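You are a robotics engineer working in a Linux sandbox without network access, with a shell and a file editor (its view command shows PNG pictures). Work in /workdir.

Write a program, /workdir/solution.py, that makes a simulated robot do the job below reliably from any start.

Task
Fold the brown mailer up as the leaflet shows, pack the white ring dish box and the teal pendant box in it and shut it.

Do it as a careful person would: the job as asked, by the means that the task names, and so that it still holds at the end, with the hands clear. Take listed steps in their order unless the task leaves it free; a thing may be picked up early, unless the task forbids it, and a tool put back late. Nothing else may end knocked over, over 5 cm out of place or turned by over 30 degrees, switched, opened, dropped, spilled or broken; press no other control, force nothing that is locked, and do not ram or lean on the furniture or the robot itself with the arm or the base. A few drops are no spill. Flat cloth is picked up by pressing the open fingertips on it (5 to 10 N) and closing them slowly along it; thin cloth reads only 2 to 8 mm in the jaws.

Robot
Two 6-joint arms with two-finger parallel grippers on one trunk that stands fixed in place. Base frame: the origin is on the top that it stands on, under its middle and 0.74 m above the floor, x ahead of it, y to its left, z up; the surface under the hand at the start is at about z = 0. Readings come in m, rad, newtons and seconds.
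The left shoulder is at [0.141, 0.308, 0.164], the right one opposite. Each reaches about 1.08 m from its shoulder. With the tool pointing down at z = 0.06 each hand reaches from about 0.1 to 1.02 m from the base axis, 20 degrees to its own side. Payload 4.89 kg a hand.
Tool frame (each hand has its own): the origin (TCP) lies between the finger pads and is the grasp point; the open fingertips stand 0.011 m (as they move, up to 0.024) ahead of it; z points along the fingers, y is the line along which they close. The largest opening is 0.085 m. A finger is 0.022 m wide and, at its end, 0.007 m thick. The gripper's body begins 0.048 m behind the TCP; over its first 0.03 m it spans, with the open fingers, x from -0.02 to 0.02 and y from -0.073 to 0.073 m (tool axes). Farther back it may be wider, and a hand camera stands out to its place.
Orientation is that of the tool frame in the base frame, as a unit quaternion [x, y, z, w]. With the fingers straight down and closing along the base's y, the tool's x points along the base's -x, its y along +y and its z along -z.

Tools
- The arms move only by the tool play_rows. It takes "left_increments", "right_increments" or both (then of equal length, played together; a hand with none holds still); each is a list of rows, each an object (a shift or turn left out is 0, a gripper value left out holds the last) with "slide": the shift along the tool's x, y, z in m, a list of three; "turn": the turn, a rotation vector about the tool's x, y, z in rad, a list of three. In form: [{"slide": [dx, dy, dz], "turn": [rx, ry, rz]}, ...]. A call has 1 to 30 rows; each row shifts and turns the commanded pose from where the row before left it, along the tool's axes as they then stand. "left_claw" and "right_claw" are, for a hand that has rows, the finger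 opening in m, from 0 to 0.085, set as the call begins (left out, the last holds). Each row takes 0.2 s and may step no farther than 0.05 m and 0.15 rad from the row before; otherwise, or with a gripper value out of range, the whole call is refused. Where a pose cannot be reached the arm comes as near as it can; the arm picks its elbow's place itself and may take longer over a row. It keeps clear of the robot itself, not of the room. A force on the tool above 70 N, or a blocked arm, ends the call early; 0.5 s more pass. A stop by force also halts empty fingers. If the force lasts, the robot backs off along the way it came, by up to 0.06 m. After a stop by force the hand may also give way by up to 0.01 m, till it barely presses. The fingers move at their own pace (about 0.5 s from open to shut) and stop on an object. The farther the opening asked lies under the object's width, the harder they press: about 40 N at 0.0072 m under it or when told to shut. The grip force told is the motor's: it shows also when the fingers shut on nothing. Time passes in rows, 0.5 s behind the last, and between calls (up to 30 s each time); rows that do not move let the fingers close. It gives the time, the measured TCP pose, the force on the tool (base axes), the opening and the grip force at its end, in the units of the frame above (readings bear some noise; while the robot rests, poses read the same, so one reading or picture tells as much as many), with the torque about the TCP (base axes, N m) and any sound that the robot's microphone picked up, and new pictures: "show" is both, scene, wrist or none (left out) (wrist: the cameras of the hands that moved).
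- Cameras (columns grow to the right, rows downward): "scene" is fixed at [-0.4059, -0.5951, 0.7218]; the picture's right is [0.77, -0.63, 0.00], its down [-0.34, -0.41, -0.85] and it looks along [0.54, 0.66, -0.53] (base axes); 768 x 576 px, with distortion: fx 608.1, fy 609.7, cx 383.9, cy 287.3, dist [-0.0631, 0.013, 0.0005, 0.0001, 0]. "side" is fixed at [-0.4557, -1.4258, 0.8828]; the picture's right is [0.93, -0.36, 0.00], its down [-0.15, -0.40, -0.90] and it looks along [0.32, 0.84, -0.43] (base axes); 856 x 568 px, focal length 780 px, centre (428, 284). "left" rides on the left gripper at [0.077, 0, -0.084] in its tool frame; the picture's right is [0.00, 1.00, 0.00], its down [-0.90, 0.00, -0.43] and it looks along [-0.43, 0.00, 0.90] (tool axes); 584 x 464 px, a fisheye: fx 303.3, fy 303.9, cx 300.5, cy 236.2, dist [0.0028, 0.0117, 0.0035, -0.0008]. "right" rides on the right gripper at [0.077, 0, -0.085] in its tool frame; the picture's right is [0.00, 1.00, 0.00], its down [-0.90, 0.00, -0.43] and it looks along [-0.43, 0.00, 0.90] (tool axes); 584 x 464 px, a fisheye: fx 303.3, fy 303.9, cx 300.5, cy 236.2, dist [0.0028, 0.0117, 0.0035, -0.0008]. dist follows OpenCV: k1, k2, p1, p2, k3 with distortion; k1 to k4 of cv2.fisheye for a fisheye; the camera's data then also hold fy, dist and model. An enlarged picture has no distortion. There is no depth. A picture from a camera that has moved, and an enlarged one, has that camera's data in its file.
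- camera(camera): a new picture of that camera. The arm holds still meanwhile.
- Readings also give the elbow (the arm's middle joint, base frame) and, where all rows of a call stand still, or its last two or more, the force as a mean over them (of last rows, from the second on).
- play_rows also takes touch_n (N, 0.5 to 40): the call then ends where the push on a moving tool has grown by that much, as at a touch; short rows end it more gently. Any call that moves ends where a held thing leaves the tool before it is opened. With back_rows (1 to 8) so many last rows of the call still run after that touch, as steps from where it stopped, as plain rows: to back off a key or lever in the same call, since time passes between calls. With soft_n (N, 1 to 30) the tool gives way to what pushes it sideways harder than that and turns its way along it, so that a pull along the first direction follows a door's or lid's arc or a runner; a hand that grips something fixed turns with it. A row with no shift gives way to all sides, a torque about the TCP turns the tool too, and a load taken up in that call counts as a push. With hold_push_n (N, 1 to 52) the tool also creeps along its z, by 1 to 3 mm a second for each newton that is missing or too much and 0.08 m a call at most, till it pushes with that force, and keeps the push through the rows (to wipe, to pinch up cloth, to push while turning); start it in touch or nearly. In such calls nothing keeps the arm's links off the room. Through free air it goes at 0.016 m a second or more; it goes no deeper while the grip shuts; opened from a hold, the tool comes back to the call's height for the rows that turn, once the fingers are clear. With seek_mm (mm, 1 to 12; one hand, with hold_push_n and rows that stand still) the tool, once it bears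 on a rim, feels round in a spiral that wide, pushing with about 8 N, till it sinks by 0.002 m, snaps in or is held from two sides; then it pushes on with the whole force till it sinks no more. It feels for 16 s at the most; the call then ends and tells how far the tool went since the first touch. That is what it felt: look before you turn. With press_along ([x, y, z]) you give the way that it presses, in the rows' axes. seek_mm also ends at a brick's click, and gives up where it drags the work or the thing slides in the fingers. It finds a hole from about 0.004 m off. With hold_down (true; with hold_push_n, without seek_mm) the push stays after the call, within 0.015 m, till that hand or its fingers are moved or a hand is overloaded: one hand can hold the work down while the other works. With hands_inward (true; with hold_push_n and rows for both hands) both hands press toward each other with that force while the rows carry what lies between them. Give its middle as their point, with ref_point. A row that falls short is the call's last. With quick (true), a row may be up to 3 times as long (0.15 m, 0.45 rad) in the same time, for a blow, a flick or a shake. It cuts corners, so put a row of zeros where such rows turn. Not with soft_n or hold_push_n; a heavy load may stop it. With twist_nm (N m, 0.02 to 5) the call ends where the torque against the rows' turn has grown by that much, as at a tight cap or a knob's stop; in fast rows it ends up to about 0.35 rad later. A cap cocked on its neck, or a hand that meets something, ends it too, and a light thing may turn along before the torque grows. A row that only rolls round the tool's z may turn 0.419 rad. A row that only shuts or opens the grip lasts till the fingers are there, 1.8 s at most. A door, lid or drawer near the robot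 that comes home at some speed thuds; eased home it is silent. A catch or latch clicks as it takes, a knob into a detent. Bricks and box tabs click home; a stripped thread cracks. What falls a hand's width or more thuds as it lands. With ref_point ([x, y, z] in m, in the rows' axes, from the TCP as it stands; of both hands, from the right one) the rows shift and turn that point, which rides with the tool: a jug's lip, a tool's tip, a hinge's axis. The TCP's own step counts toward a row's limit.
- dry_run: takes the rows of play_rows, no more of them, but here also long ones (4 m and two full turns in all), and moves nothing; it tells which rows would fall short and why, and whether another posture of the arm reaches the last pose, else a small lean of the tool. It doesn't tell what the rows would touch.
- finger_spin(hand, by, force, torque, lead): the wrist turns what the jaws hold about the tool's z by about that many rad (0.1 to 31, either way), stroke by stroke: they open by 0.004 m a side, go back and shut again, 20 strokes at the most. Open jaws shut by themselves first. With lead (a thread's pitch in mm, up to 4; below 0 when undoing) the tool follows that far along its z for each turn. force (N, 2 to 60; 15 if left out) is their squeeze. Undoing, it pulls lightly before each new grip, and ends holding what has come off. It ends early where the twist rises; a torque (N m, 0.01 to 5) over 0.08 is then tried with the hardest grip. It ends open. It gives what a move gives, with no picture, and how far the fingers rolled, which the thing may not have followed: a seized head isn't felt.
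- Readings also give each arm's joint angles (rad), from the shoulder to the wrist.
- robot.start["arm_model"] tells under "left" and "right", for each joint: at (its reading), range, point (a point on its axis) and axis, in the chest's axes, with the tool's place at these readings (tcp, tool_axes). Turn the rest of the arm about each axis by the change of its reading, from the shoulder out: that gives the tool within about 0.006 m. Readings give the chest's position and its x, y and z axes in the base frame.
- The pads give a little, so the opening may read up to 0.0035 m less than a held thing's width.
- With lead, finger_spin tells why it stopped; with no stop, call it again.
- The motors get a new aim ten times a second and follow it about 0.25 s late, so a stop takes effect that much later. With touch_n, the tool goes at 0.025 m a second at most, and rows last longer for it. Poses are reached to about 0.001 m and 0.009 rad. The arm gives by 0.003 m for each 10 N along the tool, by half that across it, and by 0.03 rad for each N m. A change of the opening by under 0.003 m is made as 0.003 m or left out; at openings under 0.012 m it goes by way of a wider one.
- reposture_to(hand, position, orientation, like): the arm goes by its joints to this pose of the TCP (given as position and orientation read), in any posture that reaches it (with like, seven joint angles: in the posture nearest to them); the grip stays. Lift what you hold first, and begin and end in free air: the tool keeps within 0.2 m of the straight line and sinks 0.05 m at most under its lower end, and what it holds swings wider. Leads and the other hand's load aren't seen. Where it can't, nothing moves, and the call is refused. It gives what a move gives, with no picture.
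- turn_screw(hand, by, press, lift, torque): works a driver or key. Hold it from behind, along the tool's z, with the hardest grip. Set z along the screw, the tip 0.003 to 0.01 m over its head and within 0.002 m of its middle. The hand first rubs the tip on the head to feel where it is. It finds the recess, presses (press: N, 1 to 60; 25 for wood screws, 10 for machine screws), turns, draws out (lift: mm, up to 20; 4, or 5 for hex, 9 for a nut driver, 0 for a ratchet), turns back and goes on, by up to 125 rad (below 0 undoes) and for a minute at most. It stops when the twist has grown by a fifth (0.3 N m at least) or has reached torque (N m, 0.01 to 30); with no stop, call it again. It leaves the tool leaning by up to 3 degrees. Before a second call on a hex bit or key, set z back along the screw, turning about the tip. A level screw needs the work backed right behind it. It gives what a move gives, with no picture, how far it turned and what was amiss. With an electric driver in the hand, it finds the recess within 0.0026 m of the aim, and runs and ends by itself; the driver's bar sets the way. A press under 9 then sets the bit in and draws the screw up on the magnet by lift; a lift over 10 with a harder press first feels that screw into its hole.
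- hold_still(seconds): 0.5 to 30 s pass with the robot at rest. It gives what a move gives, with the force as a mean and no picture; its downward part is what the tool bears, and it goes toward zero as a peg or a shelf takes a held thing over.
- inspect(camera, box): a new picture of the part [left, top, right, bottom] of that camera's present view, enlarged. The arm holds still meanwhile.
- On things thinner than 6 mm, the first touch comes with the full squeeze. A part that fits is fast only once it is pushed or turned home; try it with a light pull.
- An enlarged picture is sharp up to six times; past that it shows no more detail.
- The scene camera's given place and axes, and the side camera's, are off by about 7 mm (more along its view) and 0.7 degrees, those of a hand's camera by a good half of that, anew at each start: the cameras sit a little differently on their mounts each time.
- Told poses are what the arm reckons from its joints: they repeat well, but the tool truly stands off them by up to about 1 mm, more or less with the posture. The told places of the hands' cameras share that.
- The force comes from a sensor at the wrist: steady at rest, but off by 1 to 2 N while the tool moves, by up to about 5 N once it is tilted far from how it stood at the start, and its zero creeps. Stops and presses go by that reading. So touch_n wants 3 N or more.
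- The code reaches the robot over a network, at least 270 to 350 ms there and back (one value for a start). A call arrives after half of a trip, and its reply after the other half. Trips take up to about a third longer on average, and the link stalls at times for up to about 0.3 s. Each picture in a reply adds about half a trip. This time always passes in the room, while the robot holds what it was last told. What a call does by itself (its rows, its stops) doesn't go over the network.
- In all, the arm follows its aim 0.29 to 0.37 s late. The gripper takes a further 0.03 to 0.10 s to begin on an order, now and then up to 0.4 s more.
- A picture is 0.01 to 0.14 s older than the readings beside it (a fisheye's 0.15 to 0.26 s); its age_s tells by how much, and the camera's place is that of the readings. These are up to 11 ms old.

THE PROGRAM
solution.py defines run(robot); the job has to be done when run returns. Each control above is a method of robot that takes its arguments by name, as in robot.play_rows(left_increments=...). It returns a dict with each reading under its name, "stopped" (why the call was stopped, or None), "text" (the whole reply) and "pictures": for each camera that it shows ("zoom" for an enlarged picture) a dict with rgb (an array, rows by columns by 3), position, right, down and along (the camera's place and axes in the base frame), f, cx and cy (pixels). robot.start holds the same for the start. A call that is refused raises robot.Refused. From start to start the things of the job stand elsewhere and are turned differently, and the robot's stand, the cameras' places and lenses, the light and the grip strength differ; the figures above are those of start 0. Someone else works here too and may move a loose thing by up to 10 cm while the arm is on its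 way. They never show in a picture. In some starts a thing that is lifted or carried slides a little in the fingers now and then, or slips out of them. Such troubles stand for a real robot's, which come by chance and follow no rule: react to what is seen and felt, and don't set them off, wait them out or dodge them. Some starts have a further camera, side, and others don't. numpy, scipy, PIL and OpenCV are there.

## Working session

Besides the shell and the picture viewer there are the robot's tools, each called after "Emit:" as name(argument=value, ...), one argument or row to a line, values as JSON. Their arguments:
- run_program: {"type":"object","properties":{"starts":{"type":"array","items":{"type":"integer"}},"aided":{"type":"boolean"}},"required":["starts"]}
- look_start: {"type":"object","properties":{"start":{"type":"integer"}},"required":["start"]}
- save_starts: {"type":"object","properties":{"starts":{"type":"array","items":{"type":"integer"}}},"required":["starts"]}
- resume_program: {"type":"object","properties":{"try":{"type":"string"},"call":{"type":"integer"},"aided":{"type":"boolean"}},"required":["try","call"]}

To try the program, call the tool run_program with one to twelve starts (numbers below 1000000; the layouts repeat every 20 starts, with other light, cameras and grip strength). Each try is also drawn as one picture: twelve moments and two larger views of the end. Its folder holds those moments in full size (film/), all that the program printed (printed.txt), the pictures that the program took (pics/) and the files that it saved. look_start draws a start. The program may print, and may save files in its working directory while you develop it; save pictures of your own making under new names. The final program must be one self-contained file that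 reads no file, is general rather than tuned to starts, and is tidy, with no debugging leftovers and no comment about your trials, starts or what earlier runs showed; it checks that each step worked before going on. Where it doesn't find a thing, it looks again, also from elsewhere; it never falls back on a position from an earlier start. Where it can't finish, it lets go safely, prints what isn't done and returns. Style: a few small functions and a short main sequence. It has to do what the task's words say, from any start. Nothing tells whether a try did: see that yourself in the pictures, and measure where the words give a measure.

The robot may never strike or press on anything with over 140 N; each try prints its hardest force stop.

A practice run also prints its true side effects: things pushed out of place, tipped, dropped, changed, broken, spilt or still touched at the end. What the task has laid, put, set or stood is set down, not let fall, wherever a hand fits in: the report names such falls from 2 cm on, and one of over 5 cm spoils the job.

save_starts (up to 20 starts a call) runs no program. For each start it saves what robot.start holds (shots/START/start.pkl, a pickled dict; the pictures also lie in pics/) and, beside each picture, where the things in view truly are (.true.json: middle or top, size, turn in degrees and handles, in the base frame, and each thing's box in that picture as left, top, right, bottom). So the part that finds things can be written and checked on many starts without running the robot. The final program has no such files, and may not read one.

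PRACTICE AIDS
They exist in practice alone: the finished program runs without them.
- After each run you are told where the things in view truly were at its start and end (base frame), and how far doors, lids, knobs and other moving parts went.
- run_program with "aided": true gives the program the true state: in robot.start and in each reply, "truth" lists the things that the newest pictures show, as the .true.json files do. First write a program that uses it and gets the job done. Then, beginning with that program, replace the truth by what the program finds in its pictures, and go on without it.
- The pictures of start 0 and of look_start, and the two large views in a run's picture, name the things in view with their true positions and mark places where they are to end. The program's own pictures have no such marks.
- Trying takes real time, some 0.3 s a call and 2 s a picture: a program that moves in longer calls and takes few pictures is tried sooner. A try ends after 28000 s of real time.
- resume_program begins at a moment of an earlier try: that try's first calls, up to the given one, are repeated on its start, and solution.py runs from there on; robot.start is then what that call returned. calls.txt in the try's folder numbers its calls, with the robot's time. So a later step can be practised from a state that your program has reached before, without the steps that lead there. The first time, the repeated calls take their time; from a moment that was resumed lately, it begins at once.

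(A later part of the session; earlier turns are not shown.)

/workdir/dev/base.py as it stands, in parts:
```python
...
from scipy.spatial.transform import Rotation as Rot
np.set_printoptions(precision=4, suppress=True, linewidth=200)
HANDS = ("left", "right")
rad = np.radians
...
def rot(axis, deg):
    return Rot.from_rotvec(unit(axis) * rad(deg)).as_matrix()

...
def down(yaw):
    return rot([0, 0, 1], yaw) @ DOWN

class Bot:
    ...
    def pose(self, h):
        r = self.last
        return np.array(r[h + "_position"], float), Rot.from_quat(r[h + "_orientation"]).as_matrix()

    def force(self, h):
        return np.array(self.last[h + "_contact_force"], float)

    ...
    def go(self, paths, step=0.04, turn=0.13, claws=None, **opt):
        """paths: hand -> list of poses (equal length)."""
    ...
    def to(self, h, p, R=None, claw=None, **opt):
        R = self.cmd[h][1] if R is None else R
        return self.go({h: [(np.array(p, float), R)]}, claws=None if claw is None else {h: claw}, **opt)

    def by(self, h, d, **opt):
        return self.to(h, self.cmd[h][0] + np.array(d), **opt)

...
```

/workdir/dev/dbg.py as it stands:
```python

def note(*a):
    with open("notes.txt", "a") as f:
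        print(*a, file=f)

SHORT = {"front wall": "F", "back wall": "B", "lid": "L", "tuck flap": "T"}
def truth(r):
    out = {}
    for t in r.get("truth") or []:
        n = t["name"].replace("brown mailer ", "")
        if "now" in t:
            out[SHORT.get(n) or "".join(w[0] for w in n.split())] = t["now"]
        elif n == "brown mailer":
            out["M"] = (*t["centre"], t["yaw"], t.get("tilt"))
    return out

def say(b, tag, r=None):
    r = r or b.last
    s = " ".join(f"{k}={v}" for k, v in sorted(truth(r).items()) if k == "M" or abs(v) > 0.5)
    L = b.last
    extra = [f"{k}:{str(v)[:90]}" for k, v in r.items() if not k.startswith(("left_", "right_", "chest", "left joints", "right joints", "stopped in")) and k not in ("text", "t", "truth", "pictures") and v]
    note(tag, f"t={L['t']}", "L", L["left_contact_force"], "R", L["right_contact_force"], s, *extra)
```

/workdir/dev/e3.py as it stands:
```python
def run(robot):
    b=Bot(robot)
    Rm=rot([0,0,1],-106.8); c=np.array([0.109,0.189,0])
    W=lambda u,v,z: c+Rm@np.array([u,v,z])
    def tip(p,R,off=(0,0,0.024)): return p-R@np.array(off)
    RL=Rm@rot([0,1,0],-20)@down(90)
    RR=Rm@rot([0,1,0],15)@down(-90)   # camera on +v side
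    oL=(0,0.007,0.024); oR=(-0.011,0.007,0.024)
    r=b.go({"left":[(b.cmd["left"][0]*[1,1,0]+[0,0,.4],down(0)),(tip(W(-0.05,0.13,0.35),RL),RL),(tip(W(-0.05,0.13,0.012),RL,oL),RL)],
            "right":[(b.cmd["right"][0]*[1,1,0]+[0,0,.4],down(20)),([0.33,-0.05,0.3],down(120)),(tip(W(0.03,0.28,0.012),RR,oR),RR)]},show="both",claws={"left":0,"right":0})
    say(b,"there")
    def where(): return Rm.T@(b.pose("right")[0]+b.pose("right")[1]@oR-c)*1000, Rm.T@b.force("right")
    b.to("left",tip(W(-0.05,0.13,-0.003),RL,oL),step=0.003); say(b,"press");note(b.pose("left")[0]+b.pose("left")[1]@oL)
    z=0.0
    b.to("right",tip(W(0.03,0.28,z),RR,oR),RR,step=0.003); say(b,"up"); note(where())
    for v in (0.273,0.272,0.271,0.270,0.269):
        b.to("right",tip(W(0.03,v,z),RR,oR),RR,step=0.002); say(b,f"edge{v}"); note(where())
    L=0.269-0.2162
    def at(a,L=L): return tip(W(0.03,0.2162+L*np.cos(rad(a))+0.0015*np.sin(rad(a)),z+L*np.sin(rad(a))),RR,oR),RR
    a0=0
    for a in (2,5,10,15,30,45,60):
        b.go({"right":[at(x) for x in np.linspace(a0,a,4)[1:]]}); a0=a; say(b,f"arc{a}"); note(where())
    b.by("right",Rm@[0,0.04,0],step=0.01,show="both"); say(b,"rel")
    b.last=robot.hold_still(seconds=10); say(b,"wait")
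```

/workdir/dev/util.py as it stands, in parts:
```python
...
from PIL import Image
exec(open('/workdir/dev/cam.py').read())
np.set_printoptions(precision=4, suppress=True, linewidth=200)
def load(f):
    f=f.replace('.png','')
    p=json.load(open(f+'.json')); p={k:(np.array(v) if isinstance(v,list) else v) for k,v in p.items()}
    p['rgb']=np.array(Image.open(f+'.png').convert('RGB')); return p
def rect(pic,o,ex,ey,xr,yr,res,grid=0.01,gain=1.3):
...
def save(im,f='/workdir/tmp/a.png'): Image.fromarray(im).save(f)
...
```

```bash
cd /workdir; python3 -c "
import pickle
for d in ('006','007'):
  log=pickle.load(open(f'runs/{d}_start19/log.pkl','rb'))
  for r in log[:4]:
    print(r['t'],r['left_position'],r['left_orientation'],r['left_contact_force'],r['left_joint angles'],[l for l in r['text'].split('\n') if not l.startswith(('left_','right_','chest','t:','left joints','right joints'))])
"
```

```text
6.3 [0.2549, 0.1883, 0.0371] [0.146, 0.974, -0.173, -0.026] [0.4, 0.7, -0.4] [0.08, -0.293, 0.0, 2.73, 2.356, 1.229, -0.232] []
8.7 [0.2551, 0.1882, 0.0264] [0.146, 0.974, -0.173, -0.026] [-0.2, 0.7, 3.0] [0.08, -0.243, 0.0, 2.747, 2.428, 1.227, -0.23] ["stopped in row 1 (left hand): the force on the tool changed by as much as was asked; the commanded pose now lies on the row's line, as far along as the tool got"]
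9.9 [0.2551, 0.1882, 0.0255] [0.146, 0.974, -0.174, -0.026] [-2.3, 1.1, 8.9] [0.08, -0.239, 0.0, 2.749, 2.431, 1.227, -0.23] []
12.7 [0.255, 0.1881, 0.0264] [0.146, 0.974, -0.173, -0.026] [-0.4, 0.2, 2.8] [0.08, -0.241, 0.0, 2.747, 2.428, 1.227, -0.23] ["stopped in row 10 (right hand): the force on the tool changed by as much as was asked; the commanded pose now lies on the row's line, as far along as the tool got"]
6.3 [0.2484, 0.2004, 0.037] [0.144, 0.974, -0.172, -0.025] [0.4, 0.7, -0.4] [0.03, -0.358, 0.0, 2.754, 2.302, 1.236, -0.279] []
8.9 [0.2493, 0.2007, 0.0266] [0.143, 0.974, -0.171, -0.024] [0.5, -0.1, 1.8] [0.03, -0.305, 0.0, 2.772, 2.374, 1.236, -0.278] []
10.8 [0.2493, 0.2007, 0.0266] [0.143, 0.974, -0.171, -0.024] [0.7, -0.2, 1.8] [0.03, -0.305, 0.0, 2.772, 2.375, 1.236, -0.278] []
12.7 [0.2493, 0.2007, 0.0266] [0.143, 0.974, -0.171, -0.024] [1.0, -0.1, 1.7] [0.03, -0.305, 0.0, 2.772, 2.375, 1.236, -0.278] []
```

```bash
cd /workdir; sed -i 's/rot(\[0,1,0\],-20)/rot([0,1,0],-10)/; s/rot(\[0,1,0\],15)/rot([0,1,0],25)/; s/-0.05,0.13,/-0.05,0.15,/g; s/0.15,-0.003/0.15,-0.002/; s/z=0.0$/z=-0.0005/' dev/e3.py; ./mk dev/base.py dev/cam.py dev/dbg.py dev/e3.py
```

```text
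(no output)
```

Emit:
run_program(
  starts=[19],
  aided=true,
)

```text
start 19: the program ran to its end; ended at 42 s after 17 calls; force stops 0; side effects: parcel lid is still touched; picture: runs/008_start19/film.png
truly, at the start (base frame, m): brown mailer middle [0.109, 0.189, 0.002], turned -107.0 degrees; white ring dish box middle [0.34, -0.127, 0.01], turned -95.0 degrees; brown mailer inside top [0.113, 0.188, 0.003], turned -107.0 degrees; teal pendant box middle [0.284, -0.259, 0.009], turned 1.0 degrees; mailer leaflet middle [0.52, 0.223, 0.133], turned -77.0 degrees; brown mailer tuck flap middle [0.342, 0.118, 0.002], turned to -0.0 degrees (shut 90.0, open 0.0); brown mailer left lid wing middle [0.296, 0.236, 0.002], turned to 0.0 degrees (shut 90.0, open 0.0); brown mailer right lid wing middle [0.239, 0.046, 0.002], turned to 0.0 degrees (shut 90.0, open 0.0)
truly, at the end (base frame, m): brown mailer middle [0.109, 0.19, 0.002], turned -107.0 degrees; white ring dish box middle [0.34, -0.127, 0.01], turned -95.0 degrees; brown mailer inside top [0.113, 0.189, 0.003], turned -107.0 degrees; teal pendant box middle [0.284, -0.259, 0.009], turned 1.0 degrees; brown mailer lid middle [0.267, 0.141, 0.002], turned to 0.0 degrees (shut 90.0, open 0.0); brown mailer left lid wing middle [0.297, 0.236, 0.002], turned to 0.1 degrees (shut 90.0, open 0.0); brown mailer back wall middle [0.189, 0.165, 0.002], turned to -0.0 degrees (shut 90.0, open 0.0); brown mailer tuck flap middle [0.342, 0.118, 0.002], turned to 0.0 degrees (shut 90.0, open 0.0); brown mailer left back ear middle [0.219, 0.269, 0.002], turned to 0.1 degrees (shut 90.0, open 0.0); brown mailer right lid wing middle [0.238, 0.046, 0.002], turned to 0.0 degrees (shut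 90.0, open 0.0); brown mailer left outer wall middle [0.144, 0.304, 0.002], turned to 0.0 degrees (shut 90.0, open 0.0); brown mailer right back ear middle [0.155, 0.062, 0.002], turned to 0.0 degrees (shut 90.0, open 0.0); brown mailer left wall top middle [0.155, 0.337, 0.002], turned to -0.0 degrees (shut 90.0, open 0.0); mailer leaflet middle [0.52, 0.223, 0.133], turned -77.0 degrees; brown mailer left inner wall middle [0.164, 0.369, 0.002], turned to -0.0 degrees (shut 90.0, open 0.0); brown mailer right outer wall middle [0.074, 0.076, 0.002], turned to -0.0 degrees (shut 90.0, open 0.0)
truly, parts that move: brown mailer tuck flap turns from 90 (shut) to 0 (open) degrees: -0 at the start, -0 to 5 on the way, 0 at the end; brown mailer left lid wing turns from 90 (shut) to 0 (open) degrees: 0 at the start, 0 to 0.1 on the way, 0.1 at the end; brown mailer right lid wing turns from 90 (shut) to 0 (open) degrees: 0 at the start, 0 to 0 on the way, 0 at the end; brown mailer lid turns from 90 (shut) to 0 (open) degrees: -0 at the start, -0 to -0 on the way, 0 at the end; brown mailer back wall turns from 90 (shut) to 0 (open) degrees: -0 at the start, -0 to -0 on the way, -0 at the end; brown mailer left back ear turns from 90 (shut) to 0 (open) degrees: 0 at the start, 0 to 0.1 on the way, 0.1 at the end; brown mailer left outer wall turns from 90 (shut) to 0 (open) degrees: -0 at the start, -0 to -0 on the way, 0 at the end; brown mailer right back ear turns from 90 (shut) to 0 (open) degrees: 0 at the start, 0 to 0 on the way, 0 at the end
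```

```bash
cd /workdir; cat $(./last)/notes.txt
```

```text
there t=6.5 L [0.1, 0.1, 0.1] R [0.4, 0.2, 1.8] M=(0.109, 0.189, 0.002, -107.0, 0)
press t=9.1 L [-3.4, 1.2, 13.3] R [0.4, -0.1, 1.8] M=(0.109, 0.189, 0.002, -107.0, 0)
[0.2674 0.1932 0.0015]
up t=11.1 L [-3.3, 1.3, 13.4] R [0.5, -0.1, 1.7] M=(0.109, 0.189, 0.002, -107.0, 0)
(array([ 29.4113, 280.0867,   0.0969]), array([-0.0488,  0.5076,  1.7   ]))
edge0.273 t=12.9 L [-3.2, 1.1, 13.4] R [0.9, 0.6, 0.7] M=(0.109, 0.189, 0.002, -107.0, 0)
(array([ 29.5461, 273.0771,  -0.1233]), array([-0.8345,  0.6882,  0.7   ]))
edge0.272 t=14.2 L [-3.4, 1.2, 13.4] R [2.1, 0.1, 0.4] M=(0.109, 0.189, 0.002, -107.0, 0)
(array([ 29.6816, 272.2823,  -0.1233]), array([-0.7027,  1.9815,  0.4   ]))
edge0.271 t=15.3 L [-3.4, 1.0, 13.2] R [4.4, -1.1, 0.5] M=(0.109, 0.189, 0.002, -107.0, 0)
(array([ 29.632 , 272.1114,  -0.0434]), array([-0.2187,  4.5301,  0.5   ]))
edge0.27 t=16.6 L [-3.1, 1.2, 13.4] R [4.2, -1.0, 0.6] M=(0.109, 0.189, 0.002, -107.0, 0)
(array([ 29.6204, 272.1608,  -0.0634]), array([-0.2566,  4.3098,  0.6   ]))
edge0.269 t=17.8 L [-3.6, 1.3, 13.3] R [7.0, -3.6, 0.4] M=(0.109, 0.189, 0.002, -107.0, 0)
(array([ 29.9158, 271.8852,   0.3167]), array([1.4231, 7.7418, 0.4   ]))
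arc2 t=19.4 L [-3.9, 1.3, 13.6] R [5.8, -4.4, 0.0] M=(0.109, 0.19, 0.002, -107.0, 0) T=1.9
(array([ 30.0902, 271.46  ,   1.8262]), array([2.5358, 6.8242, 0.    ]))
arc5 t=21.0 L [-3.8, 1.1, 13.4] R [5.1, -3.8, -0.4] M=(0.109, 0.19, 0.002, -107.0, 0) T=5.0
(array([ 30.0812, 271.1439,   4.7262]), array([ 2.1638,  5.9807, -0.4   ]))
arc10 t=22.6 L [-4.0, 1.2, 13.5] R [-0.1, 0.9, 1.1] M=(0.109, 0.19, 0.002, -107.0, 0)
(array([ 29.2453, 268.9627,   9.6521]), array([-0.8327, -0.3559,  1.1   ]))
arc15 t=24.2 L [-3.9, 1.2, 13.4] R [0.2, 0.1, 0.9] M=(0.109, 0.19, 0.002, -107.0, 0)
(array([ 29.7287, 267.2826,  14.1767]), array([-0.1535,  0.1626,  0.9   ]))
arc30 t=25.8 L [-3.9, 1.1, 13.5] R [0.9, 0.8, 0.1] M=(0.109, 0.19, 0.002, -107.0, 0)
(array([ 29.4109, 262.7994,  26.4767]), array([-1.026 ,  0.6304,  0.1   ]))
arc45 t=27.4 L [-3.7, 1.2, 13.5] R [0.8, 0.0, 0.0] M=(0.109, 0.19, 0.002, -107.0, 0)
(array([ 29.9827, 255.1962,  37.0073]), array([-0.2312,  0.7659,  0.    ]))
arc60 t=29.1 L [-3.8, 1.2, 13.4] R [0.4, -0.1, 0.6] M=(0.109, 0.19, 0.002, -107.0, 0)
(array([ 29.6643, 243.9689,  45.7767]), array([-0.0199,  0.4118,  0.6   ]))
rel t=30.9 L [-3.7, 1.1, 13.3] R [-0.2, 0.5, 0.7] M=(0.109, 0.19, 0.002, -107.0, 0)
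wait t=42.1 L [-3.3, 1.0, 13.5] R [-0.1, 0.4, 0.7] M=(0.109, 0.19, 0.002, -107.0, 0)
```

```bash
cd /workdir; cat > dev/e3.py <<'E'

def run(robot):
    b=Bot(robot)
    Rm=rot([0,0,1],-106.8); c=np.array([0.109,0.189,0])
    W=lambda u,v,z: c+Rm@np.array([u,v,z])
    def tip(p,R,off=(0,0,0.024)): return p-R@np.array(off)
    RL=Rm@rot([0,1,0],-10)@down(90)
    RR=Rm@rot([0,1,0],10)@down(-90)   # camera on +v side
    oL=(0,0.007,0.024); oR=(-0.011,0.007,0.024)
    r=b.go({"left":[(b.cmd["left"][0]*[1,1,0]+[0,0,.4],down(0)),(tip(W(-0.05,0.14,0.35),RL),RL),(tip(W(-0.05,0.14,0.012),RL,oL),RL)],
            "right":[(b.cmd["right"][0]*[1,1,0]+[0,0,.4],down(20)),([0.33,-0.05,0.3],down(120)),(tip(W(0.035,0.28,0.012),RR,oR),RR)]},show="both",claws={"left":0,"right":0})
    def where(): return Rm.T@(b.pose("right")[0]+b.pose("right")[1]@oR-c)*1000, Rm.T@b.force("right"), Rm.T@b.force("left"), truth(b.last).get("T"),truth(b.last).get("M")
    b.to("left",tip(W(-0.05,0.14,-0.006),RL,oL),step=0.003); say(b,"press")
    z=-0.0003
    def at(a,L): return tip(W(0.035,0.2162+L*np.cos(rad(a))+0.0015*np.sin(rad(a)),z+L*np.sin(rad(a))+0.0015*(1-np.cos(rad(a)))),RR,oR),RR
    for v in (0.268,0.2665):
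        b.to("right",tip(W(0.035,0.28,0.03),RR,oR),RR,step=0.02)
        b.to("right",tip(W(0.035,0.28,z),RR,oR),RR,step=0.005); note("down",where())
        b.to("right",tip(W(0.035,v,z),RR,oR),RR,step=0.002); note("edge",where())
        L=v-0.2162
        a0=0
        for a in (3,6,9,12,16,20,30,40,50):
            b.go({"right":[at(x,L) for x in np.linspace(a0,a,3)[1:]]}); a0=a; note(a,where())
            if truth(b.last)["T"]<a/2: break
        else: break
    zt=0.04
    def push(a):
        if a<=90: return tip(W(0.035,0.2162+0.0558*np.cos(rad(a))+0.0015*np.sin(rad(a)),zt),RR,oR),RR
        return at(a,zt-0.0015)
    b.go({"right":[push(a) for a in (55,60,70,80,90)]},step=0.01); note(90,where())
    for top in (90,110,130,150,165):
        b.go({"right":[push(a) for a in np.arange(90,top+1,5)]},step=0.01); note("top",top,where())
        b.go({"right":[push(a) for a in np.arange(top,89,-10)]+[push(90)]},step=0.01); note(" at 90",where())
        b.go({"right":[(push(90)[0]-[0,0,.03],RR),(push(50)[0]-[0,0,.03],RR),(push(0)[0]-[0,0,.035],RR)]},step=0.01); note(" free",where())
        b.last=robot.hold_still(seconds=5); note(" wait",where())
        b.go({"right":[(push(60)[0]-[0,0,.015],RR),push(90)]},step=0.01); note(" back at 90",where())
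    b.by("right",Rm@[0,0.04,0],step=0.01,show="both"); say(b,"rel")
E
./mk dev/base.py dev/cam.py dev/dbg.py dev/e3.py; sed -i 's/precision=4/precision=1/' solution.py
```

```text
(no output)
```

Emit:
run_program(
  starts=[19],
  aided=true,
)

```text
start 19: the program ran to its end; ended at 130 s after 51 calls; force stops 0; side effects: parcel lid is still touched; picture: runs/009_start19/film.png
truly, at the start (base frame, m): brown mailer middle [0.109, 0.189, 0.002], turned -107.0 degrees; white ring dish box middle [0.34, -0.127, 0.01], turned -95.0 degrees; brown mailer inside top [0.113, 0.188, 0.003], turned -107.0 degrees; teal pendant box middle [0.284, -0.259, 0.009], turned 1.0 degrees; mailer leaflet middle [0.52, 0.223, 0.133], turned -77.0 degrees; brown mailer tuck flap middle [0.342, 0.118, 0.002], turned to -0.0 degrees (shut 90.0, open 0.0); brown mailer left lid wing middle [0.296, 0.236, 0.002], turned to 0.0 degrees (shut 90.0, open 0.0); brown mailer right lid wing middle [0.239, 0.046, 0.002], turned to 0.0 degrees (shut 90.0, open 0.0)
truly, at the end (base frame, m): brown mailer middle [0.11, 0.191, 0.002], turned -108.0 degrees; white ring dish box middle [0.34, -0.127, 0.01], turned -95.0 degrees; brown mailer inside top [0.113, 0.19, 0.003], turned -108.0 degrees; teal pendant box middle [0.284, -0.259, 0.009], turned 1.0 degrees; brown mailer lid middle [0.267, 0.141, 0.001], turned to 0.1 degrees (shut 90.0, open 0.0); brown mailer left lid wing middle [0.298, 0.236, 0.002], turned to 0.6 degrees (shut 90.0, open 0.0); brown mailer tuck flap middle [0.317, 0.125, 0.029], turned to 86.3 degrees (shut 90.0, open 0.0); brown mailer back wall middle [0.189, 0.166, 0.002], turned to -0.1 degrees (shut 90.0, open 0.0); brown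 mailer left back ear middle [0.221, 0.269, 0.002], turned to 0.3 degrees (shut 90.0, open 0.0); brown mailer right lid wing middle [0.237, 0.046, 0.002], turned to 0.6 degrees (shut 90.0, open 0.0); brown mailer left outer wall middle [0.146, 0.305, 0.002], turned to 0.0 degrees (shut 90.0, open 0.0); brown mailer right back ear middle [0.155, 0.063, 0.002], turned to 0.1 degrees (shut 90.0, open 0.0); brown mailer left wall top middle [0.157, 0.338, 0.002], turned to -0.0 degrees (shut 90.0, open 0.0); brown mailer left inner wall middle [0.167, 0.37, 0.002], turned to 0.0 degrees (shut 90.0, open 0.0); mailer leaflet middle [0.52, 0.223, 0.133], turned -77.0 degrees; brown mailer right outer wall middle [0.073, 0.077, 0.002], turned to -0.0 degrees (shut 90.0, open 0.0)
truly, parts that move: brown mailer tuck flap turns from 90 (shut) to 0 (open) degrees: -0 at the start, -0 to 160.7 on the way, 86.3 at the end; brown mailer left lid wing turns from 90 (shut) to 0 (open) degrees: 0 at the start, 0 to 0.6 on the way, 0.6 at the end; brown mailer right lid wing turns from 90 (shut) to 0 (open) degrees: 0 at the start, 0 to 0.6 on the way, 0.6 at the end; brown mailer lid turns from 90 (shut) to 0 (open) degrees: -0 at the start, -0 to 0.1 on the way, 0.1 at the end; brown mailer back wall turns from 90 (shut) to 0 (open) degrees: -0 at the start, -0.1 to -0 on the way, -0.1 at the end; brown mailer left back ear turns from 90 (shut) to 0 (open) degrees: 0 at the start, 0 to 0.3 on the way, 0.3 at the end; brown mailer left outer wall turns from 90 (shut) to 0 (open) degrees: -0 at the start, -0 to -0 on the way, 0 at the end; brown mailer right back ear turns from 90 (shut) to 0 (open) degrees: 0 at the start, 0 to 0.1 on the way, 0.1 at the end
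```

```bash
cd /workdir; cat $(./last)/notes.txt | sed 's/array//g'
```

```text
press t=9.1 L [-6.8, 3.1, 26.4] R [0.1, 0.0, 1.2] M=(0.109, 0.189, 0.002, -107.0, 0)
down (([ 34.1, 279.8,   0.4]), ([-0. ,  0.5,  1.1]), ([-0.8, -7.1, 26.2]), 0.0, (0.109, 0.189, 0.002, -107.0, 0))
edge (([ 35.3, 272.1,   0.9]), ([ 1.3, 11.8,  1.6]), ([-0.7, -6.8, 26.4]), 0.1, (0.109, 0.189, 0.002, -107.0, 0))
3 (([ 35.2, 272.1,   2.9]), ([ 2.5, 10.6,  0.4]), ([-0.8, -6.7, 26.3]), 2.1, (0.109, 0.189, 0.002, -107.0, 0))
6 (([ 35.5, 271.6,   5.8]), ([ 3.4, 10.8, -0.2]), ([-0.9, -7.1, 26.4]), 5.3, (0.109, 0.189, 0.002, -107.0, 0))
9 (([ 35.2, 270.9,   7.8]), ([ 2.8, 10.4, -0.5]), ([-0.6, -7.1, 26.3]), 7.3, (0.109, 0.189, 0.002, -107.0, 0))
12 (([ 35.2, 270.6,  10.6]), ([ 2.6, 10.1, -0.4]), ([-0.7, -6.9, 26.4]), 9.9, (0.109, 0.189, 0.002, -107.0, 0))
16 (([ 35.4, 269.7,  14.2]), ([ 2.8, 10.9, -0.9]), ([-0.7, -7.2, 26.4]), 13.8, (0.109, 0.19, 0.002, -107.0, 0))
20 (([ 35.2, 268.6,  17.3]), ([ 2.3,  9.5, -0.7]), ([-0.7, -7.1, 26.6]), 16.9, (0.109, 0.19, 0.002, -107.0, 0))
30 (([ 35.1, 261.8,  25.8]), ([ 0.9, -0.2,  0.3]), ([-0.6, -7.2, 26.4]), 0.8, (0.109, 0.19, 0.002, -107.0, 0))
down (([ 35. , 280.3,  -0.6]), ([-0.1,  0.6,  0.4]), ([-0.6, -6.9, 26.3]), 0.8, (0.109, 0.19, 0.002, -107.0, 0))
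edge (([ 35.9, 271.2,   0.4]), ([ 4.1, 14.8,  1.7]), ([-0.6, -7.2, 26.4]), 1.5, (0.109, 0.19, 0.002, -107.0, 0))
3 (([ 36. , 271.2,   2.8]), ([ 5.1, 14.9,  0. ]), ([-0.6, -7.3, 26.6]), 4.1, (0.109, 0.19, 0.002, -107.0, 0))
6 (([ 36. , 270.6,   5.7]), ([ 4. , 11.7,  0.6]), ([-0.8, -7.5, 26.4]), 7.1, (0.109, 0.191, 0.002, -107.0, 0))
9 (([ 36.2, 270.2,   7.9]), ([ 2.3, 12.3, -0.2]), ([-0.6, -7.5, 26.7]), 9.3, (0.109, 0.191, 0.002, -107.0, 0))
12 (([ 36.2, 269.5,  10.6]), ([ 2.8, 11.4,  0.5]), ([-0.6, -7.9, 26.7]), 12.1, (0.109, 0.191, 0.002, -108.0, 0))
16 (([ 36.4, 268.8,  13.7]), ([ 3.3, 11.9, -0.2]), ([-0.7, -7.5, 26.6]), 15.5, (0.109, 0.191, 0.002, -108.0, 0))
20 (([ 36.3, 267.8,  17.5]), ([ 2.8, 11.2,  0. ]), ([-0.5, -7.6, 26.7]), 19.5, (0.109, 0.191, 0.002, -108.0, 0))
30 (([ 36.2, 264.1,  25.9]), ([ 2.9, 11.4,  2.4]), ([-0.7, -7.6, 26.7]), 29.1, (0.109, 0.191, 0.002, -108.0, 0))
40 (([ 36.1, 259.1,  33.9]), ([3.4, 9.6, 3. ]), ([-0.7, -7.6, 26.5]), 38.5, (0.109, 0.191, 0.002, -108.0, 0))
50 (([ 36.1, 252.6,  40.9]), ([3.5, 9.1, 5.2]), ([-0.9, -7.9, 26.7]), 48.3, (0.109, 0.191, 0.002, -108.0, 0))
90 (([ 35.5, 218.3,  39.7]), ([0.9, 3.1, 1.3]), ([-0.8, -7.7, 26.6]), 88.1, (0.109, 0.191, 0.002, -108.0, 0))
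top 90 (([ 35.5, 218.2,  39.6]), ([0.7, 2.7, 1.7]), ([-0.8, -7.7, 26.6]), 88.2, (0.109, 0.191, 0.002, -108.0, 0))
 at 90 (([ 35.5, 218.1,  39.6]), ([0.8, 2.9, 0.4]), ([-0.7, -7.5, 26.6]), 88.3, (0.109, 0.191, 0.002, -108.0, 0))
 free (([ 35.2, 272.1,   5.2]), ([-0.4, -0. ,  0.4]), ([-0.6, -7.4, 26.4]), 48.4, (0.109, 0.191, 0.002, -108.0, 0))
 wait (([ 35.3, 272. ,   5. ]), ([-0. , -0.3,  0.5]), ([-0.7, -6.7, 26.5]), 48.4, (0.109, 0.191, 0.002, -108.0, 0))
 back at 90 (([ 35.1, 218.3,  40.1]), ([-0.6,  3.1, -0.8]), ([-0.7, -6.6, 26.4]), 88.4, (0.109, 0.191, 0.002, -108.0, 0))
top 110 (([ 34.9, 205.8,  39.3]), ([-1.6,  3.2,  2.1]), ([-0.7, -6.7, 26.3]), 105.8, (0.109, 0.191, 0.002, -108.0, 0))
 at 90 (([ 35.1, 218.5,  40.2]), ([-0.6,  1.1,  0.8]), ([-0.7, -6.7, 26.4]), 88.3, (0.109, 0.191, 0.002, -108.0, 0))
 free (([ 34.9, 272.1,   5.5]), ([-0.1,  0.1,  0.6]), ([-0.7, -6.4, 26.3]), 55.5, (0.109, 0.191, 0.002, -108.0, 0))
 wait (([ 35. , 271.9,   5.4]), ([ 0.4, -0.2,  0.8]), ([-0.7, -6.1, 26.4]), 55.4, (0.109, 0.191, 0.002, -108.0, 0))
 back at 90 (([ 34.4, 218.7,  39.9]), ([ 0.4,  2.1, -0.7]), ([-0.6, -5.9, 26.3]), 88.3, (0.109, 0.191, 0.002, -108.0, 0))
top 130 (([ 34. , 193.1,  32.9]), ([-0.2,  1.6,  4.1]), ([-0.5, -5.8, 26.3]), 126.0, (0.109, 0.191, 0.002, -108.0, 0))
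 at 90 (([ 34.9, 217.7,  39.9]), ([0.2, 0.9, 0.8]), ([-0.8, -5.9, 26.3]), 89.1, (0.109, 0.191, 0.002, -108.0, 0))
 free (([ 34.7, 272. ,   5.6]), ([-0. , -0.3,  0.9]), ([-0.7, -5.4, 26.2]), 60.4, (0.109, 0.191, 0.002, -108.0, 0))
 wait (([ 34.7, 271.8,   5.5]), ([-0.1, -0.4,  0.8]), ([-0.6, -5.2, 26.2]), 60.4, (0.109, 0.191, 0.002, -108.0, 0))
 back at 90 (([ 34.3, 218.8,  40. ]), ([-0.6,  1.4, -0.2]), ([-0.7, -5. , 26. ]), 88.4, (0.109, 0.191, 0.002, -108.0, 0))
top 150 (([ 34. , 184.3,  23.3]), ([-1.2,  1.2,  4. ]), ([-0.6, -5. , 26. ]), 145.6, (0.109, 0.191, 0.002, -108.0, 0))
 at 90 (([ 33.7, 217.8,  40. ]), ([ 0.1, -0.1,  0.3]), ([-0.7, -5.1, 26. ]), 89.2, (0.109, 0.191, 0.002, -108.0, 0))
 free (([ 34.3, 272.4,   5.9]), ([-0.7, -0.4,  1. ]), ([-0.5, -4.9, 26. ]), 60.8, (0.109, 0.191, 0.002, -108.0, 0))
 wait (([ 34.5, 272.3,   5.8]), ([-0.8, -0.7,  1.4]), ([-0.8, -4.5, 25.9]), 60.8, (0.109, 0.191, 0.002, -108.0, 0))
 back at 90 (([ 33.9, 218.5,  40.7]), ([0.7, 0.5, 0.6]), ([-0.6, -4.3, 25.6]), 88.7, (0.11, 0.191, 0.002, -108.0, 0))
top 165 (([ 33.2, 179.5,  14.5]), ([ 0.5, -0.6,  4.4]), ([-0.7, -4.4, 25.8]), 160.7, (0.11, 0.191, 0.002, -108.0, 0))
 at 90 (([ 33.7, 218.1,  40.7]), ([-0.4, -0. ,  0.7]), ([-0.7, -4.1, 25.7]), 89.1, (0.11, 0.191, 0.002, -108.0, 0))
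 free (([ 33.4, 272.6,   5.9]), ([-0.2, -0.3,  0.8]), ([-0.8, -3.8, 25.4]), 67.6, (0.11, 0.191, 0.002, -108.0, 0))
 wait (([ 33.5, 272.6,   5.7]), ([-0.3, -0.6,  1. ]), ([-0.6, -3.8, 25.6]), 67.6, (0.11, 0.191, 0.002, -108.0, 0))
 back at 90 (([ 32.9, 218.3,  41. ]), ([-0.6,  1.2,  0.9]), ([-0.8, -3.5, 25.3]), 89.1, (0.11, 0.191, 0.002, -108.0, 0))
rel t=129.3 L [-3.3, 1.7, 25.4] R [-0.1, -0.2, 0.4] M=(0.11, 0.191, 0.002, -108.0, 0) T=86.3 llw=0.6 rlw=0.6
```

```bash
cd /workdir; cat > dev/e4.py <<'E'

def run(robot):
    b=Bot(robot)
    Rm=rot([0,0,1],-106.8); c=np.array([0.109,0.189,0])
    W=lambda u,v,z: c+Rm@np.array([u,v,z])
    def tip(p,R,off=(0,0,0.024)): return p-R@np.array(off)
    RR=Rm@rot([0,1,0],10)@down(-90)   # camera on +v side
    oR=(-0.011,0.007,0.024)
    def where(): return Rm.T@(b.pose("right")[0]+b.pose("right")[1]@oR-c)*1000, Rm.T@b.force("right"), truth(b.last).get("T")
    def at(a,L): return tip(W(0.035,0.2155+L*np.cos(rad(a))+0.0015*np.sin(rad(a)),L*np.sin(rad(a))+0.0015*(1-np.cos(rad(a)))),RR,oR),RR
    zt=0.034
    def push(a):
        if a<=90: return tip(W(0.035,0.2155+0.0558*np.cos(rad(a))+0.0015*np.sin(rad(a)),zt),RR,oR),RR
        return at(a,zt-0.0015)
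    def free(): b.go({"right":[push(20)]},step=0.01); note(" free",where())
    free()
    for k in range(2):
        b.go({"right":[push(90)]},step=0.01); note("again 90",where()); free()
    b.go({"right":[push(90)]},step=0.01);b.last=robot.hold_still(seconds=20); note("held 90",where()); free()
    for a in (60,70,80):
        b.go({"right":[push(a)]},step=0.01); note("to",a,where()); free()
    for top in (110,130,130,150,170):
        b.go({"right":[push(a) for a in np.arange(90,top+1,10)]},step=0.01); note("top",top,where())
        b.go({"right":[push(a) for a in np.arange(top,89,-10)]+[push(20)]},step=0.01); note(" free",where())
    b.last=robot.hold_still(seconds=20); note(" wait",where())
E
./mk dev/base.py dev/cam.py dev/dbg.py dev/e4.py; sed -i 's/precision=4/precision=1/' solution.py; sed -n 23,27p runs/009_start19/calls.txt | cut -c1-100
```

```text
23 42.4 s play_rows
24 43.9 s play_rows
25 46.0 s play_rows
26 47.2 s play_rows
27 48.6 s play_rows
```

Emit:
resume_program(
  try="009_start19",
  call=25,
  aided=true,
)

```text
start 19: the program ran to its end; ended at 147 s after 25 calls; force stops 0; side effects: parcel lid is still touched; picture: runs/010_start19/film.png
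truly, at the start (base frame, m): brown mailer middle [0.109, 0.189, 0.002], turned -107.0 degrees; white ring dish box middle [0.34, -0.127, 0.01], turned -95.0 degrees; brown mailer inside top [0.113, 0.188, 0.003], turned -107.0 degrees; teal pendant box middle [0.284, -0.259, 0.009], turned 1.0 degrees; mailer leaflet middle [0.52, 0.223, 0.133], turned -77.0 degrees; brown mailer tuck flap middle [0.342, 0.118, 0.002], turned to -0.0 degrees (shut 90.0, open 0.0); brown mailer left lid wing middle [0.296, 0.236, 0.002], turned to 0.0 degrees (shut 90.0, open 0.0); brown mailer right lid wing middle [0.239, 0.046, 0.002], turned to 0.0 degrees (shut 90.0, open 0.0)
truly, at the end (base frame, m): brown mailer middle [0.11, 0.191, 0.002], turned -108.0 degrees; white ring dish box middle [0.34, -0.127, 0.01], turned -95.0 degrees; brown mailer inside top [0.114, 0.19, 0.003], turned -108.0 degrees; teal pendant box middle [0.284, -0.259, 0.009], turned 1.0 degrees; brown mailer lid middle [0.267, 0.141, 0.001], turned to 0.1 degrees (shut 90.0, open 0.0); brown mailer left lid wing middle [0.298, 0.235, 0.002], turned to 0.6 degrees (shut 90.0, open 0.0); brown mailer tuck flap middle [0.317, 0.125, 0.029], turned to 87.0 degrees (shut 90.0, open 0.0); brown mailer back wall middle [0.189, 0.166, 0.002], turned to -0.1 degrees (shut 90.0, open 0.0); brown mailer left back ear middle [0.221, 0.269, 0.002], turned to 0.3 degrees (shut 90.0, open 0.0); brown mailer right lid wing middle [0.237, 0.046, 0.002], turned to 0.3 degrees (shut 90.0, open 0.0); brown mailer left outer wall middle [0.146, 0.305, 0.002], turned to 0.0 degrees (shut 90.0, open 0.0); brown mailer right back ear middle [0.155, 0.063, 0.002], turned to 0.1 degrees (shut 90.0, open 0.0); brown mailer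 left wall top middle [0.157, 0.338, 0.002], turned to -0.0 degrees (shut 90.0, open 0.0); brown mailer left inner wall middle [0.167, 0.37, 0.002], turned to 0.0 degrees (shut 90.0, open 0.0); mailer leaflet middle [0.52, 0.223, 0.133], turned -77.0 degrees; brown mailer right outer wall middle [0.073, 0.078, 0.002], turned to -0.0 degrees (shut 90.0, open 0.0)
truly, parts that move: brown mailer tuck flap turns from 90 (shut) to 0 (open) degrees: -0 at the start, -0 to 164.7 on the way, 87 at the end; brown mailer left lid wing turns from 90 (shut) to 0 (open) degrees: 0 at the start, 0 to 0.6 on the way, 0.6 at the end; brown mailer right lid wing turns from 90 (shut) to 0 (open) degrees: 0 at the start, 0 to 0.3 on the way, 0.3 at the end; brown mailer lid turns from 90 (shut) to 0 (open) degrees: -0 at the start, -0 to 0.1 on the way, 0.1 at the end; brown mailer back wall turns from 90 (shut) to 0 (open) degrees: -0 at the start, -0.1 to -0 on the way, -0.1 at the end; brown mailer left back ear turns from 90 (shut) to 0 (open) degrees: 0 at the start, 0 to 0.3 on the way, 0.3 at the end; brown mailer left outer wall turns from 90 (shut) to 0 (open) degrees: -0 at the start, -0 to -0 on the way, 0 at the end; brown mailer right back ear turns from 90 (shut) to 0 (open) degrees: 0 at the start, 0 to 0.1 on the way, 0.1 at the end
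```

```bash
cd /workdir; cat $(./last)/notes.txt | sed 's/array//g'
```

```text
 free (([ 35.3, 268.2,  34.3]), ([-0.5,  0. ,  0.8]), 43.2)
again 90 (([ 35.7, 217.5,  34. ]), ([-1. ,  2.5,  1.1]), 89.1)
 free (([ 35. , 268.3,  34. ]), ([-0.7, -0.5,  0.6]), 46.0)
again 90 (([ 35.3, 216.8,  34.6]), ([-0.5,  2.9,  1. ]), 89.7)
 free (([ 35. , 268.2,  34.4]), ([ 0.5, -0.3,  1.1]), 47.8)
held 90 (([ 35.2, 217.3,  34.8]), ([1.4, 3. , 1.1]), 89.6)
 free (([ 34.7, 268.5,  34.3]), ([ 0.8, -0.3,  0.3]), 51.9)
to 60 (([ 34.7, 244.5,  34.7]), ([-0.2,  3.1,  1.5]), 60.1)
 free (([ 35.2, 268. ,  34. ]), ([-0.4, -0.1,  0.3]), 51.9)
to 70 (([ 35.5, 236.1,  35.1]), ([-0.3,  2. ,  0.9]), 69.9)
 free (([ 34.9, 268.4,  34.2]), ([-0. , -0.6,  0.8]), 51.9)
to 80 (([ 35. , 226.8,  34. ]), ([0.3, 2. , 1.4]), 80.0)
 free (([ 34.8, 267.9,  34.2]), ([-0.2, -0.3,  0.8]), 51.9)
top 110 (([ 35.1, 205.9,  33. ]), ([-0.4,  5. ,  1.3]), 108.5)
 free (([ 35.5, 268.1,  34.5]), ([ 0.4, -0.9,  0.7]), 57.0)
top 130 (([ 34.9, 196.2,  28.7]), ([1. , 4.3, 2.6]), 126.4)
 free (([ 34.9, 268.3,  34.6]), ([-0.6, -0.8,  0.7]), 65.1)
top 130 (([ 35.3, 197. ,  28.9]), ([0.6, 3.6, 1.2]), 125.4)
 free (([ 35.3, 268.1,  34. ]), ([-0.4, -0.4,  0.6]), 68.4)
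top 150 (([ 34.6, 188.2,  20.7]), ([-1.7,  2.6,  2.8]), 145.5)
 free (([ 35. , 268.6,  33.9]), ([ 0.1, -0.3,  0.6]), 76.7)
top 170 (([ 34.7, 183.2,  10.4]), ([-0.3,  1.1,  4.4]), 164.7)
 free (([ 35.5, 268.3,  34.6]), ([-0. ,  0.1,  0.8]), 87.0)
 wait (([ 35.4, 268.2,  34.6]), ([ 0.2, -0.2,  0.5]), 87.0)
```

```bash
cd /workdir
cat > tmp/g.py <<'E'
import sys; sys.path.insert(0,'/workdir/dev')
from util import *
ims=[];lay={}
for i in range(20):
    d=pickle.load(open(f'/workdir/shots/{i}/start.pkl','rb'))
    seen={}
    for f in glob.glob(f'/workdir/shots/{i}/pics/*.true.json'):
        for t in json.load(open(f))['things']: seen[t['name']]=t
    lay[i]=seen
    res=0.004;out=None
    for c,p in d['pictures'].items():
        im=rect(p,[0,0,0],[0,-1,0],[1,0,0],(-1,1),(-0.5,0.75),res,grid=0,gain=1)
        f=im.astype(float)
        m=(f[...,2]>f[...,1]*1.15)&(f[...,2]>30)
        if out is None: out=np.zeros_like(im)
        out[m]=(110,90,150)
    P=lambda x,y:(int((1-y)/res),int((0.75-x)/res))
    for k in np.arange(-1,1,.1):
        cv2.line(out,P(k,-1),P(k,1),(60,60,60));cv2.line(out,P(-1,k),P(1,k),(60,60,60))
    for y,r in((0.42,.075),(-.42,.075),(0,.05)): cv2.circle(out,P(.06 if y else 0,y),int(r/res),(0,200,255),-1)
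    for n,col in(('mailer leaflet',(255,255,255)),('white ring dish box',(255,255,255)),('teal pendant box',(0,255,200)),('brown mailer',(200,150,50))):
        if n in seen:
            t=seen[n];a=np.radians(t['yaw']);R=np.array([[np.cos(a),-np.sin(a)],[np.sin(a),np.cos(a)]])
            pts=np.array([[1,1],[1,-1],[-1,-1],[-1,1]])*np.array(t['size'][:2])/2
            if n=='brown mailer':
                h=np.array([(133,-114),(133,-52),(218,-50),(218,50),(133,52),(129,191),(77,210),(71,272)])/1000;pts=np.r_[h,h[::-1]*[-1,1]]
            cv2.polylines(out,[np.array([P(*(R@q+t['centre'][:2])) for q in pts])],True,col)
    cv2.putText(out,str(i),(5,20),0,.7,(255,255,0),2)
    ims.append(out)
pickle.dump(lay,open('/workdir/dev/layouts.pkl','wb'))
save(np.vstack([np.hstack(ims[k:k+4]) for k in range(0,20,4)]))
E
python3 tmp/g.py
```

```text
(no output)
```

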